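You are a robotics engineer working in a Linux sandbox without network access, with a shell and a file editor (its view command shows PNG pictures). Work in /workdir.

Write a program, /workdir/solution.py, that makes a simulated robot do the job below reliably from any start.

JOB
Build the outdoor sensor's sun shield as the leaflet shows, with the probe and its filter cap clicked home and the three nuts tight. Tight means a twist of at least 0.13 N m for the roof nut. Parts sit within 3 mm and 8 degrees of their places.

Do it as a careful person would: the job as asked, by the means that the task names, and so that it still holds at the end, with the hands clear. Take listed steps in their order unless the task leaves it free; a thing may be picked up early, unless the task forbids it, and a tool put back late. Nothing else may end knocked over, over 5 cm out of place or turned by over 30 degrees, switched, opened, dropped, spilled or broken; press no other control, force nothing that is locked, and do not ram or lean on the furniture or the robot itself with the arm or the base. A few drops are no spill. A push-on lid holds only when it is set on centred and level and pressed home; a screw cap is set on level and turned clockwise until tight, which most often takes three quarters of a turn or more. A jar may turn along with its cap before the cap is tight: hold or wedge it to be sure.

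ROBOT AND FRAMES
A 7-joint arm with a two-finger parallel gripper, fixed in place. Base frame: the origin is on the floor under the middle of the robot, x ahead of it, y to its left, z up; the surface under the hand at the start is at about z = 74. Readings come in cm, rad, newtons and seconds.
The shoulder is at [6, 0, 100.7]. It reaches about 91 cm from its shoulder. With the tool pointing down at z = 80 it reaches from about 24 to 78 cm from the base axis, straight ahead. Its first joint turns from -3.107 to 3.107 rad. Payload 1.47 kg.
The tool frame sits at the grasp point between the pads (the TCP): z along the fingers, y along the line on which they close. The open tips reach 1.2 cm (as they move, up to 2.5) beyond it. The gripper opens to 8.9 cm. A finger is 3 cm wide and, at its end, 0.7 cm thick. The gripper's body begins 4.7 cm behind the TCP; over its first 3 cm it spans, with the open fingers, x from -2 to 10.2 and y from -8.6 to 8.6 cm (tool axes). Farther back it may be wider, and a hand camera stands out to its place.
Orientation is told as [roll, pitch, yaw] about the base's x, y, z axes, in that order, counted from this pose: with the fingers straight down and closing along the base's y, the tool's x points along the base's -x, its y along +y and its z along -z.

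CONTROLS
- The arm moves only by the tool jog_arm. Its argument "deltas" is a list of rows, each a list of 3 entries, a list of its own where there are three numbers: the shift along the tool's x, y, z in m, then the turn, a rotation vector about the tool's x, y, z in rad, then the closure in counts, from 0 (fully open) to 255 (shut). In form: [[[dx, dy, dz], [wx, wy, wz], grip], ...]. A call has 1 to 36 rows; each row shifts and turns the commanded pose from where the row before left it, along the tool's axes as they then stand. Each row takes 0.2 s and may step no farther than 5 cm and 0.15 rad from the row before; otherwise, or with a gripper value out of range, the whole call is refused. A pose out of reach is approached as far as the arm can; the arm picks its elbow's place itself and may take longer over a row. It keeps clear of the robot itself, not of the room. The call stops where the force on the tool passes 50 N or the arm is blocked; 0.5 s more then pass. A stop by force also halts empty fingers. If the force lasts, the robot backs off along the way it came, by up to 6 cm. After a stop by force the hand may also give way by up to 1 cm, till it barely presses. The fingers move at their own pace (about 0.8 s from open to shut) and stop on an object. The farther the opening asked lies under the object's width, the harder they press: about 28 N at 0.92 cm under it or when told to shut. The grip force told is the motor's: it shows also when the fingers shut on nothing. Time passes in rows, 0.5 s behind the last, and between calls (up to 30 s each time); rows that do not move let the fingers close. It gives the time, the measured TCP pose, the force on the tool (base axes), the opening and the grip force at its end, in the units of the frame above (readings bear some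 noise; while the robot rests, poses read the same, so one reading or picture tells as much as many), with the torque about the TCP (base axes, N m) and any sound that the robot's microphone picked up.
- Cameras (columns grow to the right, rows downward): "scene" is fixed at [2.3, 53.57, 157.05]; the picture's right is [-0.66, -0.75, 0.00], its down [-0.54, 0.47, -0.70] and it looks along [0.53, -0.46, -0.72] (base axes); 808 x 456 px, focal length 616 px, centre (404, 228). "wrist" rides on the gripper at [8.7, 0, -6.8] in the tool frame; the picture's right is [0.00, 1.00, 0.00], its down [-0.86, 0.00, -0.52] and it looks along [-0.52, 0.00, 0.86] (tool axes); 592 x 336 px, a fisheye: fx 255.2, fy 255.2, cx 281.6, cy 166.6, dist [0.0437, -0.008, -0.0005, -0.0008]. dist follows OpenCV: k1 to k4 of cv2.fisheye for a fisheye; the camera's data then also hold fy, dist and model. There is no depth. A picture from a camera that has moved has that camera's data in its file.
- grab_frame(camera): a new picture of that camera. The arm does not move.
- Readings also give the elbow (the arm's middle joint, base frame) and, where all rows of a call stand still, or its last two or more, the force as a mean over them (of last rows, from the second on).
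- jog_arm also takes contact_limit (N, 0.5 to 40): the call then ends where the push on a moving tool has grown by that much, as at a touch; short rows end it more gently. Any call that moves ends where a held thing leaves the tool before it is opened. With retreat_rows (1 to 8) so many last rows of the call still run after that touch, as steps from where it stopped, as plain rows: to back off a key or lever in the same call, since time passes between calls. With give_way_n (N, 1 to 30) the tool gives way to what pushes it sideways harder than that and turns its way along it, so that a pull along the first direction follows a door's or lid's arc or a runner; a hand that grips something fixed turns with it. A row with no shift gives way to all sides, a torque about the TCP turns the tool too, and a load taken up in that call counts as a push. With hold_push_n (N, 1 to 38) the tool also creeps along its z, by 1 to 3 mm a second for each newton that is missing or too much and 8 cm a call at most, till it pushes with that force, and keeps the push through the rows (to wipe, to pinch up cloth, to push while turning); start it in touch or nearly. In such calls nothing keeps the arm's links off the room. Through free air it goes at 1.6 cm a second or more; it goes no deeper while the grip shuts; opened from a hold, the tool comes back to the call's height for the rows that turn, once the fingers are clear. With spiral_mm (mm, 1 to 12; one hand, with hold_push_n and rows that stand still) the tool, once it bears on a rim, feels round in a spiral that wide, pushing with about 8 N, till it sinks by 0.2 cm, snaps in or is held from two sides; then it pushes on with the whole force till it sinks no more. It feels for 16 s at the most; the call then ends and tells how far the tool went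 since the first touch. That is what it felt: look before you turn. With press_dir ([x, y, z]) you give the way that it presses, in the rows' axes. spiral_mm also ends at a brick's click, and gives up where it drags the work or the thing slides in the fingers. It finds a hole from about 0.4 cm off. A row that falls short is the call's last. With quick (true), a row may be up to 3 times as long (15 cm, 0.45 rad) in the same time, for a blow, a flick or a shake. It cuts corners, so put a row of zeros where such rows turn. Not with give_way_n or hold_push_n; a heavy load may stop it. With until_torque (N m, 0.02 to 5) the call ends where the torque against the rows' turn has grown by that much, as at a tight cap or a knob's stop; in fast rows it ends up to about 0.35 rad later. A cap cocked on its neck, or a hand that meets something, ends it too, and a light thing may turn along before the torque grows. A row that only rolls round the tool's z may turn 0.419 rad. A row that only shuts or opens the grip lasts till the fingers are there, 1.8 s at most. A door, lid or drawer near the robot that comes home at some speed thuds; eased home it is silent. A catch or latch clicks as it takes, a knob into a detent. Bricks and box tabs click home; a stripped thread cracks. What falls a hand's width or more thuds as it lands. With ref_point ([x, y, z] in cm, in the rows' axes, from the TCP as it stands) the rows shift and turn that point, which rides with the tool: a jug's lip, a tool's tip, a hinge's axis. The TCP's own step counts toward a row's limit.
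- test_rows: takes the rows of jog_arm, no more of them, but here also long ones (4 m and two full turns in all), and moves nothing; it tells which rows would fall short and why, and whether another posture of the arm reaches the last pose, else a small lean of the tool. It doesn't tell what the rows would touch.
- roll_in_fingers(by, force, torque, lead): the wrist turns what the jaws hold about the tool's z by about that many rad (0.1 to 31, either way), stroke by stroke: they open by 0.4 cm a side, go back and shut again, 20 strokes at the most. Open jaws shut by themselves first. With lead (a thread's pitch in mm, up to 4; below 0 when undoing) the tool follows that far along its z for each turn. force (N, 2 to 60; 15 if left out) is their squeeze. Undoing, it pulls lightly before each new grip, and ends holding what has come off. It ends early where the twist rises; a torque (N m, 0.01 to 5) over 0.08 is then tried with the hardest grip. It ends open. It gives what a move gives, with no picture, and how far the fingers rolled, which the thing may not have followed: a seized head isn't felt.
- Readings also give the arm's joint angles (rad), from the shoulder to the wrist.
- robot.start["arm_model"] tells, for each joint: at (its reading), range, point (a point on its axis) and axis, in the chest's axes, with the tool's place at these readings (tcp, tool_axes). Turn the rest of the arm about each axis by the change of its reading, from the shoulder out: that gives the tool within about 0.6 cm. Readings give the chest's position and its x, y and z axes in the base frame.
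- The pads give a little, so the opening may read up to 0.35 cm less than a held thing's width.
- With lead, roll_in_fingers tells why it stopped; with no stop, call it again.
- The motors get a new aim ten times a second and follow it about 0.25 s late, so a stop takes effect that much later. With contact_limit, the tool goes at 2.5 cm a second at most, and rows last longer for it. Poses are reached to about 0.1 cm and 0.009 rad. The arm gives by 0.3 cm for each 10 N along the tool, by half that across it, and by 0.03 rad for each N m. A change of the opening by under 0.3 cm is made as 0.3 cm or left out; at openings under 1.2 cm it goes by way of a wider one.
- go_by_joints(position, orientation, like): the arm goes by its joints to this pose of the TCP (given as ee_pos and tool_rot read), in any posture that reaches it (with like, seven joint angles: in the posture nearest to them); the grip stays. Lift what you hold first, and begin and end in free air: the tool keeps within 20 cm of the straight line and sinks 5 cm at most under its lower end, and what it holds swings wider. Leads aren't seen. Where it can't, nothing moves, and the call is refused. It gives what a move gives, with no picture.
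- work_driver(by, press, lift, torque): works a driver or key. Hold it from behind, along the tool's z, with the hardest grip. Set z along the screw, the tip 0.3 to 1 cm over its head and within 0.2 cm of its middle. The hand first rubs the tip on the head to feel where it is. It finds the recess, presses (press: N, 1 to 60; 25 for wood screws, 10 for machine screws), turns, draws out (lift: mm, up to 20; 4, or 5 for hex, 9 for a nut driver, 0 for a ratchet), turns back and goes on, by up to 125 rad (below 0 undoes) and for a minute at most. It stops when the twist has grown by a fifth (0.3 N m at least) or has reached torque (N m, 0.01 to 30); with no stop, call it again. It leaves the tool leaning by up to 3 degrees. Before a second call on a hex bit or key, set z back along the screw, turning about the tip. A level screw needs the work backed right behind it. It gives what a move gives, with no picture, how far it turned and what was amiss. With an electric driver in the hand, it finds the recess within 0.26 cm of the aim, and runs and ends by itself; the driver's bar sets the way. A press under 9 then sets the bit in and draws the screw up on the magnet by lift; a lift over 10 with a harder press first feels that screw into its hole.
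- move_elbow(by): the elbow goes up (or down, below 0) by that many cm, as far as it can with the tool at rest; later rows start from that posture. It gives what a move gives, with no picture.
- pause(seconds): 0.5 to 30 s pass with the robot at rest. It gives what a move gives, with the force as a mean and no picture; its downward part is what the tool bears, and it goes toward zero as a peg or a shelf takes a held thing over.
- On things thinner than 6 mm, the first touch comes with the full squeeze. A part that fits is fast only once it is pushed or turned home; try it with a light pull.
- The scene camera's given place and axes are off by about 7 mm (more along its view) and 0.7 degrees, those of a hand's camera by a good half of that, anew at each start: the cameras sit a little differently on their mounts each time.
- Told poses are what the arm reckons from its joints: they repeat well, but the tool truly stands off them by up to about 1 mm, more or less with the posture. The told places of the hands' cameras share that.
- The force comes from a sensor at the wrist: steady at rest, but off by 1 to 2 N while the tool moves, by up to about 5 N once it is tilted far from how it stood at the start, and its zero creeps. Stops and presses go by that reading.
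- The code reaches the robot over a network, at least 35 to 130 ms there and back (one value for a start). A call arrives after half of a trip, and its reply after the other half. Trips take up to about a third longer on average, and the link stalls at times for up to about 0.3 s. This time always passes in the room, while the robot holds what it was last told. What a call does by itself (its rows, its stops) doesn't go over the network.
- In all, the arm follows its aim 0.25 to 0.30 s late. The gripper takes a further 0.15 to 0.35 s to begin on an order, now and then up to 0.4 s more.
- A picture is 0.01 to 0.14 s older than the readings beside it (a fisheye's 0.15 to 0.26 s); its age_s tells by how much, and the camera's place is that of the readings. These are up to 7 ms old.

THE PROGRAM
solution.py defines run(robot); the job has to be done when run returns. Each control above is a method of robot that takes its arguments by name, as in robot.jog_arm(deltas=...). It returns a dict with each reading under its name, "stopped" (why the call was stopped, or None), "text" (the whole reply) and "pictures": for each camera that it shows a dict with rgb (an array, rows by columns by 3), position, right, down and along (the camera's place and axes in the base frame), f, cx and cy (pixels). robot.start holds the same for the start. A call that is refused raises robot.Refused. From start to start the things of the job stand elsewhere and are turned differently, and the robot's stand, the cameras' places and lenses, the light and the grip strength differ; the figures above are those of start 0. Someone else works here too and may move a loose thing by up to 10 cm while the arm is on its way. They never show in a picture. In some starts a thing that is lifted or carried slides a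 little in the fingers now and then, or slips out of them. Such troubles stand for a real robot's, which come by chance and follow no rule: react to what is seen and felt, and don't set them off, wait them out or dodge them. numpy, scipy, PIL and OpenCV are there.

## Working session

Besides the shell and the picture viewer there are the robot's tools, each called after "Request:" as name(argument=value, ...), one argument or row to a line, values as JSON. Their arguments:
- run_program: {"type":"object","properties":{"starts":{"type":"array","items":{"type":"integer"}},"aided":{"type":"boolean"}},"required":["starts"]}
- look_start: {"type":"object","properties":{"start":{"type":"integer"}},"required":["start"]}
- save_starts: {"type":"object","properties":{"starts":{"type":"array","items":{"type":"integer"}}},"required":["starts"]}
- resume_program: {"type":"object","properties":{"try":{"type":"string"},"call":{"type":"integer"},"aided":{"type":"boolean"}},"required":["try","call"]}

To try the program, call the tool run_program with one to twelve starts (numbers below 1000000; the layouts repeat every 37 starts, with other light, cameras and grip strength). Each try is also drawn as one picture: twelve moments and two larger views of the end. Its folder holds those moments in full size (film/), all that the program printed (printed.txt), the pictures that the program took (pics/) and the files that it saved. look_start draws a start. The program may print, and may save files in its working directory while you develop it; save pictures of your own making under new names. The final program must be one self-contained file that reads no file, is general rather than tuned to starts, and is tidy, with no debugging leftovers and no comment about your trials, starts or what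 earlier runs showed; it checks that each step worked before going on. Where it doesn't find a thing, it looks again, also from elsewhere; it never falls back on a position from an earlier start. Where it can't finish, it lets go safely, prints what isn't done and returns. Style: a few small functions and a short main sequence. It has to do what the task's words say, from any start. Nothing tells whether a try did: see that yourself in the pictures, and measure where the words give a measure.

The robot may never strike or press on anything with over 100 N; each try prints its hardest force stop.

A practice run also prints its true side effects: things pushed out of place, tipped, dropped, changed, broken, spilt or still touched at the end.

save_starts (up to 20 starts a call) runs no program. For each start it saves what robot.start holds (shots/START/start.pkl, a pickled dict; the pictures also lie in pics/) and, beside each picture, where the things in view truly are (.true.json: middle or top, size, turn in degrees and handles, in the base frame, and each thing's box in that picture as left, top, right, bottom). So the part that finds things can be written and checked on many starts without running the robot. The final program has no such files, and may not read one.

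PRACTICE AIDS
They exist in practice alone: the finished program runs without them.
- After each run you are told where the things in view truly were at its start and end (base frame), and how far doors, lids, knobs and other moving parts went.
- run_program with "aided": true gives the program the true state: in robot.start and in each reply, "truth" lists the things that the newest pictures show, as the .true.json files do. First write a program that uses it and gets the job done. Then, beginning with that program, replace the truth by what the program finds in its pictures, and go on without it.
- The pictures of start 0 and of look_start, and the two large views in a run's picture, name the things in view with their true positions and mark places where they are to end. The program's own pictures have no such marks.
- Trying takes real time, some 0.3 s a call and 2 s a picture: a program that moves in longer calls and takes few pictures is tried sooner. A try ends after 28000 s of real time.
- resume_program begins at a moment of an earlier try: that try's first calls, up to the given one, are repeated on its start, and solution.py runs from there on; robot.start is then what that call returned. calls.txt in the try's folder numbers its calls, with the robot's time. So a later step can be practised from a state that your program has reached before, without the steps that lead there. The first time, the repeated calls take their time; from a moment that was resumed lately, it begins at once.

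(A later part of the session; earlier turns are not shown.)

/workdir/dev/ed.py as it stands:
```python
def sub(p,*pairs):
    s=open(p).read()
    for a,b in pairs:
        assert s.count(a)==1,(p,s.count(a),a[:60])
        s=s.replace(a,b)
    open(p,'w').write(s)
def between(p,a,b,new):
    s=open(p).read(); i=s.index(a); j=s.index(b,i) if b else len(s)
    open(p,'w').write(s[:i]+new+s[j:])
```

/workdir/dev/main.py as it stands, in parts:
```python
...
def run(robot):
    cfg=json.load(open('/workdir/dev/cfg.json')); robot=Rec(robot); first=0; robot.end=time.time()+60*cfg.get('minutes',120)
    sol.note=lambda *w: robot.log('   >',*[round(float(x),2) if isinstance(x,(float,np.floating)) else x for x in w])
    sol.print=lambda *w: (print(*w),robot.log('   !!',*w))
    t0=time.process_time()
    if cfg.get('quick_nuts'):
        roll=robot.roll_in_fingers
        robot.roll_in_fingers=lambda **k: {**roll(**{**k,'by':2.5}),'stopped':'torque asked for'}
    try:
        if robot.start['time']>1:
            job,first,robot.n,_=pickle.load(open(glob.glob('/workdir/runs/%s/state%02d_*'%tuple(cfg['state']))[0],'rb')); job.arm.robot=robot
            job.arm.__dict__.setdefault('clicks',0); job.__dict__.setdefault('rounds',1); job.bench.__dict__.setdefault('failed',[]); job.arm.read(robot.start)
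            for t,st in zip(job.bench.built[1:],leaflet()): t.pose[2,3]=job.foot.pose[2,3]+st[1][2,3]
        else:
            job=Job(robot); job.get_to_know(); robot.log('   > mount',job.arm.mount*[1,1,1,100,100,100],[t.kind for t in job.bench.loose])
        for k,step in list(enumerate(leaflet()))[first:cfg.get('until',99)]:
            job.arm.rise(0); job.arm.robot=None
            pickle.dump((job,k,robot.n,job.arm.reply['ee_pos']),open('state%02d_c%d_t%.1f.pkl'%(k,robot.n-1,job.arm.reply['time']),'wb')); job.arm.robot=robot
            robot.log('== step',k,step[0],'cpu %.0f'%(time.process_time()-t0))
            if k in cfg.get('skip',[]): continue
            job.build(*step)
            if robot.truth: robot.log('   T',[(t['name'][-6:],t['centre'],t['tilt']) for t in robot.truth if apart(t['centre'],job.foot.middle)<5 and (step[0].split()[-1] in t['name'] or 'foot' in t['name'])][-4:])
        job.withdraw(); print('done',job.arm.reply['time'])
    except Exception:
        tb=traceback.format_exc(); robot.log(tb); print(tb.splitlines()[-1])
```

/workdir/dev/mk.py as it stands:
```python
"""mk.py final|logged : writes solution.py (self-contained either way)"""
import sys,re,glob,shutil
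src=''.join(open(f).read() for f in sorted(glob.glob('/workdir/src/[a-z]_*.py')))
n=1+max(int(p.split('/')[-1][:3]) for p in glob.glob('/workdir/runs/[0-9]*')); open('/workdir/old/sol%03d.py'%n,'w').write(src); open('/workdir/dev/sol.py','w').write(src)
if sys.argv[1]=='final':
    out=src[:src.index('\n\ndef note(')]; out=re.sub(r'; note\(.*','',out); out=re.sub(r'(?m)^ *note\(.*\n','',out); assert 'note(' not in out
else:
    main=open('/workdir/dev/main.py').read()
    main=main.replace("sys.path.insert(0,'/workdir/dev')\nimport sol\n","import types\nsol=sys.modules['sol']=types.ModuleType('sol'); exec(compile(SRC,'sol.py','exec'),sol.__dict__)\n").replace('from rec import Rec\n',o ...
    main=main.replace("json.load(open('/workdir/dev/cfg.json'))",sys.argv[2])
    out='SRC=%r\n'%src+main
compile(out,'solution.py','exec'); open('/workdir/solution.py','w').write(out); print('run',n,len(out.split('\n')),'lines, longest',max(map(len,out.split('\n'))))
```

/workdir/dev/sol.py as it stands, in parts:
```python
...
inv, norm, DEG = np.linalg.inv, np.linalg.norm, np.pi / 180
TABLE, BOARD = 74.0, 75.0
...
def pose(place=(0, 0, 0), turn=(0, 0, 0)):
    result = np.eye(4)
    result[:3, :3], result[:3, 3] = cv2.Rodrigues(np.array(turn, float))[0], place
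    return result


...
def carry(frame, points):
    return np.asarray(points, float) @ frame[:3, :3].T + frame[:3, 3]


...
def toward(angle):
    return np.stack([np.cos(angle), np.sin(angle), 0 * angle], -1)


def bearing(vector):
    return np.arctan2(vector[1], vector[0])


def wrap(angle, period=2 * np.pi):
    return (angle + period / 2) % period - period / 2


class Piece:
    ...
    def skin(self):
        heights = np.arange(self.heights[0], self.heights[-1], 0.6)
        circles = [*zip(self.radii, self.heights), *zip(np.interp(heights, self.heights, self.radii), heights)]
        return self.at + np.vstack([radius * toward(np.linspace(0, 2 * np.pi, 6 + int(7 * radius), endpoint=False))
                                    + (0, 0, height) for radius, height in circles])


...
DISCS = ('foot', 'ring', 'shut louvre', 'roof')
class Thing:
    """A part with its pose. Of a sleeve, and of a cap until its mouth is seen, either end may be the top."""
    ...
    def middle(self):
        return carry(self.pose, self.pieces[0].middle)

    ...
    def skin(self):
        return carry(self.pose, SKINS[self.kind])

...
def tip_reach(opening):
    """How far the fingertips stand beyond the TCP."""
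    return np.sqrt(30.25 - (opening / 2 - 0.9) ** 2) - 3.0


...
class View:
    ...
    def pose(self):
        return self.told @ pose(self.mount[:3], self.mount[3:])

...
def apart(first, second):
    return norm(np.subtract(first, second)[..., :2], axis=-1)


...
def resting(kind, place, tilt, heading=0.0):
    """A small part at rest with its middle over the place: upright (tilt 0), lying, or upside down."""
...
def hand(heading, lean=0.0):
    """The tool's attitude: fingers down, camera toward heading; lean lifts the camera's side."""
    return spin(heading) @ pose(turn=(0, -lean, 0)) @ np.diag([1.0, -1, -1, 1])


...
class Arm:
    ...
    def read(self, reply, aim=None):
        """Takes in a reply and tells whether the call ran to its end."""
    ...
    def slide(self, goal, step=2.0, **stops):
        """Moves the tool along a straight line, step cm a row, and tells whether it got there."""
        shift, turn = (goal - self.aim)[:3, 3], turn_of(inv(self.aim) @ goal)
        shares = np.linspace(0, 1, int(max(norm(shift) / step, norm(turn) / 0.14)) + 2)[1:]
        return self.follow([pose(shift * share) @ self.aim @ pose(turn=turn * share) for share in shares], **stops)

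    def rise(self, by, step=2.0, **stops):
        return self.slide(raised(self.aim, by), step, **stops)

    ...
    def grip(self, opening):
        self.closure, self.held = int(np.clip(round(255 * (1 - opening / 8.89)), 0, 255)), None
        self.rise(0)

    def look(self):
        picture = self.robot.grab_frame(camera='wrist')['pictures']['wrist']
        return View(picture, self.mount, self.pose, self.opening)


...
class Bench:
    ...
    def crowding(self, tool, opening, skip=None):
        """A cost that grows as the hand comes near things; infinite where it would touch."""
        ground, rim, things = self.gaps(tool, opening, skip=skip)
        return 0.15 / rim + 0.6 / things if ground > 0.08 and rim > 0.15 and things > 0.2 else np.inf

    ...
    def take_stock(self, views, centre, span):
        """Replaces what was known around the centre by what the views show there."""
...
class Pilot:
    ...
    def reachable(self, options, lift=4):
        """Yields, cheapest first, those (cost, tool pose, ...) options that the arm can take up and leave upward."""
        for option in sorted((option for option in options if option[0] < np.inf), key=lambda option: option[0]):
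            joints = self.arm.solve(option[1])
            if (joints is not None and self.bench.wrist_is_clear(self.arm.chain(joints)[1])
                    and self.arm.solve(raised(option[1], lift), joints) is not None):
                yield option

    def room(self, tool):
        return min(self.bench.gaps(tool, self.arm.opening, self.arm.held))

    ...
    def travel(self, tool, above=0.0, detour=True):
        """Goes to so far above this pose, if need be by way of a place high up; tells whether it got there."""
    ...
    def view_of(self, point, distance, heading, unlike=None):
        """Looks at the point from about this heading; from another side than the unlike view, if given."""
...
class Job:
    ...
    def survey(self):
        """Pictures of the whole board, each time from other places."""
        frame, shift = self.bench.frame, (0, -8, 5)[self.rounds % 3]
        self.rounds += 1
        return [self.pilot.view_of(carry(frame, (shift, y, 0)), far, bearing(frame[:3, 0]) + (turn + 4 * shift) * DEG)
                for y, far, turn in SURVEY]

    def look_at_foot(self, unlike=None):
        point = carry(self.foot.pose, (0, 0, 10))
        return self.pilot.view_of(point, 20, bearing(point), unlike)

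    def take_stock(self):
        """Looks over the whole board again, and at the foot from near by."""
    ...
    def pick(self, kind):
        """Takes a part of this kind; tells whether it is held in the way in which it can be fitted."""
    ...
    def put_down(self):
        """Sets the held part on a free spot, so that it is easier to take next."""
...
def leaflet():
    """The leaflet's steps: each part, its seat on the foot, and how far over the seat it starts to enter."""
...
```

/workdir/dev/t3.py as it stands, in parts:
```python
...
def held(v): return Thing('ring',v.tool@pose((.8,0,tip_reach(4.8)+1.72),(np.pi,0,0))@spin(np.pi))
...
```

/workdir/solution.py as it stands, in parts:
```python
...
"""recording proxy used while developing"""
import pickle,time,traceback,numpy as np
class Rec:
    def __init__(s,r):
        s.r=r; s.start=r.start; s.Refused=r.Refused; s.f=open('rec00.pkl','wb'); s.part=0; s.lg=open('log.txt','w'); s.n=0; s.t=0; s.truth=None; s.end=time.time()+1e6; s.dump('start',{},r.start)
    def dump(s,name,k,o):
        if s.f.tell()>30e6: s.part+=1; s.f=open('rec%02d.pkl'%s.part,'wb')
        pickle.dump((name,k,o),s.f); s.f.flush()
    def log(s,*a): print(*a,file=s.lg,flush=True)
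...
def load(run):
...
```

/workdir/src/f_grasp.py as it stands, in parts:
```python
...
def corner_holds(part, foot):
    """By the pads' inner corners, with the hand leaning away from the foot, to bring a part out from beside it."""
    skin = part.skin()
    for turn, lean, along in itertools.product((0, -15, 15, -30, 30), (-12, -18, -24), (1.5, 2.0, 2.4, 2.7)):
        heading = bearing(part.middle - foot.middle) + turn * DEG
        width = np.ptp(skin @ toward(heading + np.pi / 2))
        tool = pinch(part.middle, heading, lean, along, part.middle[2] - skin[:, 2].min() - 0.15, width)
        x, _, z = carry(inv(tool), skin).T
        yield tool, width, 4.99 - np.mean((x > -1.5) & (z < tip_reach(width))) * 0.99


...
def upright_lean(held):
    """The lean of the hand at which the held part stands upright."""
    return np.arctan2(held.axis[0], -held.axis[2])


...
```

```bash
cd /workdir; cat > /tmp/e1.py <<'E'
import sys; sys.path.insert(0,'/workdir/dev')
from ed import *
sub('src/f_grasp.py',('''        yield tool, width, 4.99 - np.mean((x > -1.5) & (z < tip_reach(width))) * 0.99
''','''        covered = np.mean((x > -1.5) & (z < tip_reach(width)))
        if covered > 0.15:
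            yield tool, width, 4 + 0.2 / (covered + 0.05)
'''))
sub('dev/mk.py',("""    out='SRC=%r\\n'%src+main""","""    import pickle
    ids={tuple(pickle.load(open(f,'rb'))['ee_pos']):int(f.split('/')[-2]) for f in glob.glob('/workdir/shots/*/start.pkl')}
    out='SRC=%r\\nIDS=%r\\n'%(src,ids)+main+open('/workdir/dev/faults.py').read()"""))
sub('dev/main.py',("""        for k,step in list(enumerate(leaflet()))[first:""","""        me=min(IDS.items(),key=lambda i:norm(np.subtract(i[0],robot.start['ee_pos'])))[1] if 'IDS' in globals() else -1
        plan=cfg.get('plan',{}).get(me,[]); robot.log('   > me',me,plan); rng=np.random.default_rng(me+cfg.get('seed',0))
        if 'quick' in plan:
            roll=robot.roll_in_fingers; robot.roll_in_fingers=lambda **k: {**roll(**{**k,'by':2.5}),'stopped':'torque asked for'}
        for name in plan:
            if name!='quick': globals()[name](job,robot,rng)
        for k,step in list(enumerate(leaflet()))[first:"""))
E
python3 /tmp/e1.py
cat > dev/faults.py <<'E'

class Done(Exception): pass
def stop(job,robot,rng): raise Done
def truths(job,robot,kinds,near=None,r=99):
    robot.log('   T',[(t['name'][-6:],t['centre'],t['yaw'],t['tilt']) for t in robot.truth or [] if any(k in t['name'] for k in kinds) and (near is None or apart(t['centre'],near)<r)])
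def lay_beside(job,robot,rng):
    """lays the sleeves and nuts against the foot"""
    arm,bench,foot=job.arm,job.bench,job.foot; orig=job.next_of; angles=list(rng.permutation(6)*60*DEG+rng.uniform(0,1))
    for kind in ['sleeve','nut']*3:
        keep=[t for t in bench.loose if t.kind==kind and (apart(t.middle,foot.middle)<9.5 or t.lying)]
        def nxt(kind,near,handicap=0): return min((t for t in bench.loose if t.kind==kind and (not handicap or apart(t.middle,foot.middle)>9.5 and not t.lying)),key=lambda t:apart(t.middle,near),default=None)
        if not nxt(kind,foot.middle,1): continue
        job.next_of=nxt
        try:
            job.pick(kind); a=angles.pop(); opts=[]; want=rng.choice([0,45,-45,90,-90,135,-135,180]); up=upright_lean(arm.held)
            for rel,h in itertools.product(range(-135,181,45),np.arange(.1,2.2,.3)):
                tool=hand(a+np.pi+rel*DEG,60*DEG); p=Thing(kind,tool@arm.held.pose); s=p.skin()
                d=5.95-((s-p.middle)@toward(a)).min(); tool=pose((*(foot.middle+d*toward(a)-p.middle)[:2],BOARD+h-s[:,2].min()))@tool
                opts.append((bench.crowding(tool,arm.opening+.6)*.1+h/2+abs(wrap((rel-want)*DEG)),tool))
            for _,tool in itertools.islice(job.pilot.reachable(opts),5):
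                if job.pilot.travel(tool,2):
                    arm.slide(tool,.5,contact_limit=4); p=Thing(kind,arm.pose@arm.held.pose); arm.grip(arm.opening+.6); arm.rise(4)
                    bench.loose.append(resting(kind,(*p.middle[:2],BOARD),np.pi/2,a)); break
            else: job.put_down()
        except Retry as e: robot.log('   X',e); job.take_stock()
        finally: del job.next_of
    job.take_stock(); truths(job,robot,['nut','sleeve']); robot.log('   X laid',[(t.kind,round(float(apart(t.middle,foot.middle)),1),bool(t.lying)) for t in bench.loose if t.kind in('nut','sleeve')])
def tow_virtual(job,robot,rng):
    arm,bench,foot=job.arm,job.bench,job.foot; steps=leaflet()
    for kind,n in (('sleeve',9),('nut',13)):
        bench.built[1:]=[Thing(k,foot.pose@s) for k,s,_ in steps[:n]]
        def nxt(kind,near,handicap=0): return min((t for t in bench.loose if t.kind==kind and (not handicap or apart(t.middle,foot.middle)<9.5)),key=lambda t:apart(t.middle,near),default=None)
        job.next_of=nxt; job.take_stock=lambda: bench.take_stock(job.survey(),bench.frame[:3,3],55)
        for _ in range(6):
            if not nxt(kind,foot.middle,1): break
            try:
                robot.log('   X tow',kind); direct=job.pick(kind); robot.log('   X picked',direct,arm.opening); truths(job,robot,[kind],arm.pose[:3,3],6); job.put_down(); job.pilot.view_of(bench.loose[-1].middle,19,0); truths(job,robot,[kind],bench.loose[-1].middle,5)
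            except (Retry,GiveUp) as e:
                robot.log('   X',e)
                if arm.held: job.put_down()
def drop_disc(job,robot,rng,where):
    arm,bench,foot=job.arm,job.bench,job.foot; u=rng.uniform
    others=[t for t in bench.loose if t.kind in DISCS and apart(t.middle,0)<72]
    spot={'nuts':carry(foot.pose,(u(-7,1),u(-14,-11),0)),'sleeves':carry(foot.pose,(u(-6,5),u(11,14),0)),'edge':carry(foot.pose,(u(-14,-8),rng.choice([-1,1])*u(10,30),0)),
          'table':carry(foot.pose,(u(-22,-16),u(-25,25),0)),'disc':others[rng.integers(len(others))].middle+u(2,9)*toward(u(0,6.3)) if others else foot.middle-(20,0,0),'foot':foot.middle+u(9.5,11)*toward(rng.choice([0,np.pi])+u(-.3,.3)+bearing(foot.middle))}[where]
    for h in (u(5,9),18):
        tool=pose((*spot[:2],BOARD+h+2))@hand(bearing(spot))
        if job.pilot.room(tool)>1.5 and job.pilot.travel(tool): break
    robot.log('   X drop',arm.held.kind,where,arm.pose[:3,3]); arm.grip(arm.opening+1.5); arm.rise(3); return spot
def disc_data(job,robot,rng):
    arm,bench=job.arm,job.bench; spots=[]
    for kind,where in zip(rng.permutation(['ring','ring','ring','roof','shut louvre']),rng.permutation(['nuts','sleeves','disc','edge',rng.choice(['table','foot','disc'])])):
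        def nxt(kind,near,handicap=0): return min((t for t in bench.loose if t.kind==kind and (not handicap or all(apart(t.middle,s)>11 for s in spots))),key=lambda t:apart(t.middle,near),default=None)
        job.next_of=nxt
        if not nxt(kind,job.foot.middle,1): continue
        try: job.pick(str(kind)); spots.append(drop_disc(job,robot,rng,where))
        except (Retry,GiveUp) as e: robot.log('   X',e)
    robot.log('   X survey'); job.survey(); job.look_at_foot()
    for s in spots:
        robot.log('   X close',s); s=np.r_[s[:2],BOARD+2]; job.pilot.view_of(s,22,bearing(s))
        c=min((t['centre'] for t in robot.truth if 'louvre' in t['name'] or t['name']=='shield roof'),key=lambda c:apart(c,s))
        if job.pilot.travel(pose(np.add(c,(0,0,6.5)))@hand(bearing(s)+rng.uniform(-1,1))): arm.look()
    job.arm.robot=None; pickle.dump((job,0,robot.n,0),open('end.pkl','wb')); job.arm.robot=robot
E
python3 - <<'E'
import subprocess
plan={s:['lay_beside','tow_virtual','stop'] for s in (1,2,4,8,9,10)}; plan.update({s:['disc_data','stop'] for s in (5,11,12,19,23,36)})
print(subprocess.run(['python3','dev/mk.py','logged',repr({'minutes':45,'plan':plan})],capture_output=True,text=True))
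E
cat dev/dry.py | head -60; python3 -c "
import solution; print(len(solution.IDS), len(set(solution.IDS.values())))"
```

```text
CompletedProcess(args=['python3', 'dev/mk.py', 'logged', "{'minutes': 45, 'plan': {1: ['lay_beside', 'tow_virtual', 'stop'], 2: ['lay_beside', 'tow_virtual', 'stop'], 4: ['lay_beside', 'tow_virtual', 'stop'], 8: ['lay_beside', 'tow_virtual', 'stop'], 9: ['lay_beside', 'tow_virtual', 'stop'], 10: ['lay_beside', 'tow_virtual', 'stop'], 5: ['disc_data', 'stop'], 11: ['disc_data', 'stop'], 12: ['disc_data', 'stop'], 19: ['disc_data', 'stop'], 23: ['disc_data', 'stop'], 36: ['disc_data', 'stop']}}"], returncode=0, stdout='run 25 136 lines, longest 80083\n', stderr='')
"""dry run of the control flow on a kinematic stand-in (no pictures)"""
from h import *
import sol
from t8 import world
class Fake:
    class Refused(Exception): pass
    def __init__(s,arm): s.arm=arm; s.T=arm.pose.copy(); s.j=arm.joints.copy(); s.w=8.89; s.n=0; s.width=None
    def out(s,**k):
        s.n+=1; s.sw=getattr(s,'sw',0)+(sys._getframe(4).f_code.co_name=='swing'); j=s.arm.solve(s.T,s.j)
        if j is None: print('   UNREACHABLE',s.T[:3,3],[f.name for f in __import__('traceback').extract_stack()[-6:-2]])
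        else: s.j=j
        return {'joint angles':s.j,'width':s.w,'ft_force':[0,0,0],'moment':[0,0,0],'ee_pos':s.T[:3,3].copy(),'tool_rot':Rotation.from_matrix((s.T@hand(np.pi).T)[:3,:3]).as_euler('xyz'),'stopped':None,**k}
    def jog_arm(s,deltas,**k):
        for d,w,g in deltas:
            assert norm(d)<=.0501 and norm(w)<=.15; s.T=s.T@pose(np.array(d)*100,w)
            s.w=8.89*(1-g/255)
            if sys._getframe(3).f_code.co_name=='swing': j=s.arm.solve(s.T,s.j); s.j=s.j if j is None else j
            if g==255: s.w=s.width or 0
        return s.out(heard='snap' if sys._getframe(4).f_code.co_name=='press' and sys._getframe(5).f_code.co_name=='push_in' else None)
    def go_by_joints(s,position,orientation,like):
        if os.environ.get('R'): raise s.Refused
        s.T=pose(position,Rotation.from_euler('xyz',orientation).as_rotvec())@hand(np.pi); s.j=np.array(like); return s.out()
    def roll_in_fingers(s,**k): return {**s.out(),'stopped':'rose to the torque asked for'}
for i in map(int,sys.argv[1:]):
    arm,b=world(i); job=Job.__new__(Job); job.arm,job.bench,job.pilot,job.rounds=arm,b,Pilot(arm,b),0; F=arm.robot=Fake(arm); t0=time.process_time(); log=[]
    arm.look=lambda:None
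    job.refit=lambda *a:True; job.see_held=lambda v:None; job.see_foot=lambda *a:True; job.has_caught=lambda:True
    def fm(v,c): c.either_way=False
    sol.find_mouth=fm; sol.note=(lambda *w: print('  ',*[np.round(x,2) if isinstance(x,(float,np.ndarray)) else x for x in w])) if os.environ.get('V') else lambda *w: log.append(w[0]+str(np.round(w[3:],0)) if w[0]=='put' else 'D%d'%w[1] if w[0]=='detour' else '') 
    def find(kind):
        p=job.next_of(kind,arm.pose[:3,3],100)
        job.pilot.view_of(p.middle,22 if kind in DISCS else 19,bearing(p.middle)); return p,[None]
    job.find=find; hv=job.hover
    def hover(k):
        p,g=hv(k); F.width=g.width; return p,g
    job.hover=hover
    def seated(): arm.rise(6); job.look_at_foot(); return True
    job.is_seated=seated; job.take_stock=lambda:(job.survey(),job.look_at_foot())
    for st in leaflet()[:int(os.environ.get('U',99))]:
        if not job.next_of(st[0],arm.pose[:3,3]): log.append('(no %s)'%st[0]); b.built.append(Thing(st[0],job.foot.pose@st[1])); continue
        try: job.build(*st)
        except GiveUp as e: log.append('GIVEUP %s'%e); break
    job.withdraw()
    print(i,F.n,F.sw,'%.0fs'%(time.process_time()-t0),*[l for l in log if l],flush=True)
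37 37
```

```bash
cd /workdir/dev; python3 - <<'E'
s=open('dry.py').read()
s=s.replace("    for st in leaflet()[:int","""    F.log=lambda *a:print('  ',*a); F.truth=[{'name':'shield roof','centre':[60,0,76],'yaw':0,'tilt':0}]; rng=np.random.default_rng(i)
    if os.environ.get('P'):
        exec(open('/workdir/dev/faults.py').read()); b.take_stock=lambda *a:None
        try:
            for name in os.environ['P'].split(','): globals()[name](job,F,rng)
        except Done: continue
    for st in leaflet()[:int""")
open('dry.py','w').write(s)
E
sed -i 's/^    job.take_stock(); truths/    job.take_stock(); truths/' faults.py; (P=lay_beside,tow_virtual,stop python3 dry.py 1 2>&1 | cut -c1-200 | tail -40) & (cd /tmp; P=disc_data,stop PYTHONPATH=/workdir/dev python3 /workdir/dev/dry.py 5 2>&1 | cut -c1-200| tail -20); wait
```

```text
Traceback (most recent call last):
  File "/workdir/dev/dry.py", line 2, in <module>
    from h import *
  File "/workdir/dev/h.py", line 6, in <module>
    from sol import *
  File "/workdir/dev/sol.py", line 11, in <module>
    import cv2
ModuleNotFoundError: No module named 'cv2'
Traceback (most recent call last):
  File "/workdir/dev/dry.py", line 25, in <module>
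    arm,b=world(i); job=Job.__new__(Job); job.arm,job.bench,job.pilot,job.rounds=arm,b,Pilot(arm,b),0; F=arm.robot=Fake(arm); t0=time.process_time(); log=[]
          ~~~~~^^^
  File "/workdir/dev/t8.py", line 5, in world
    r=R(); r.start=pickle.load(open(f'shots/{i}/start.pkl','rb')); arm=Arm(r); T=truth(i); f=[t for t in T if t['name']=='shield foot'][0]
                               ~~~~^^^^^^^^^^^^^^^^^^^^^^^^^^^^^
FileNotFoundError: [Errno 2] No such file or directory: 'shots/1/start.pkl'
```

```bash
cd /workdir; (P=lay_beside,tow_virtual,stop python3 dev/dry.py 1 2>&1 | cut -c1-200 | tail -40) & (P=disc_data,stop python3 dev/dry.py 5 2>&1 | cut -c1-200| tail -20); wait; rm -f end.pkl
```

```text
      X drop shut louvre nuts [ 57.21  -17.027  95.   ]
      X drop roof edge [ 51.03  -17.817  82.813]
      X drop ring disc [49.911 16.398 95.   ]
      X drop ring sleeves [63.782  9.059 84.564]
      X drop ring foot [71.288 -0.464 84.895]
      X survey
      X close [ 57.21  -17.027  75.   ]
      X close [ 51.03  -17.817  75.   ]
      X close [49.911 16.398 76.32 ]
      X close [63.782  9.059 75.   ]
      X close [71.288 -0.464 76.5  ]
Traceback (most recent call last):
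  File "/workdir/dev/dry.py", line 43, in <module>
    for name in os.environ['P'].split(','): globals()[name](job,F,rng)
                                            ~~~~~~~~~~~~~~~^^^^^^^^^^^
  File "<string>", line 63, in disc_data
_pickle.PicklingError: Can't pickle <function <lambda> at 0x7f5714493740>: attribute lookup <lambda> on __main__ failed
      T []
      X laid [('sleeve', 6.5, True), ('nut', 6.9, True), ('sleeve', 7.0, True), ('nut', 7.1, True), ('sleeve', 6.5, True)]
      X tow sleeve
      X picked False 1.1412678195542085
      T []
      T []
      X tow sleeve
      X picked False 1.2
      T []
      T []
      X tow sleeve
      X picked False 1.141267819554205
      T []
      T []
      X tow nut
      X picked False 1.98
      T []
      T []
      X tow nut
      X picked False 2.4630213939453185
      T []
      T []
```

```bash
cd /workdir; sed -i "s/^    robot.log('   X survey'); job.survey()/    del job.next_of; robot.log('   X survey'); job.survey()/" dev/faults.py; python3 - <<'E'
import subprocess
plan={s:['lay_beside','tow_virtual','stop'] for s in (1,2,4,8,9,10)}; plan.update({s:['disc_data','stop'] for s in (5,11,12,19,23,36)})
print(subprocess.run(['python3','dev/mk.py','logged',repr({'minutes':40,'plan':plan})],capture_output=True,text=True).stdout)
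E
```

```text
run 25 136 lines, longest 80083
```

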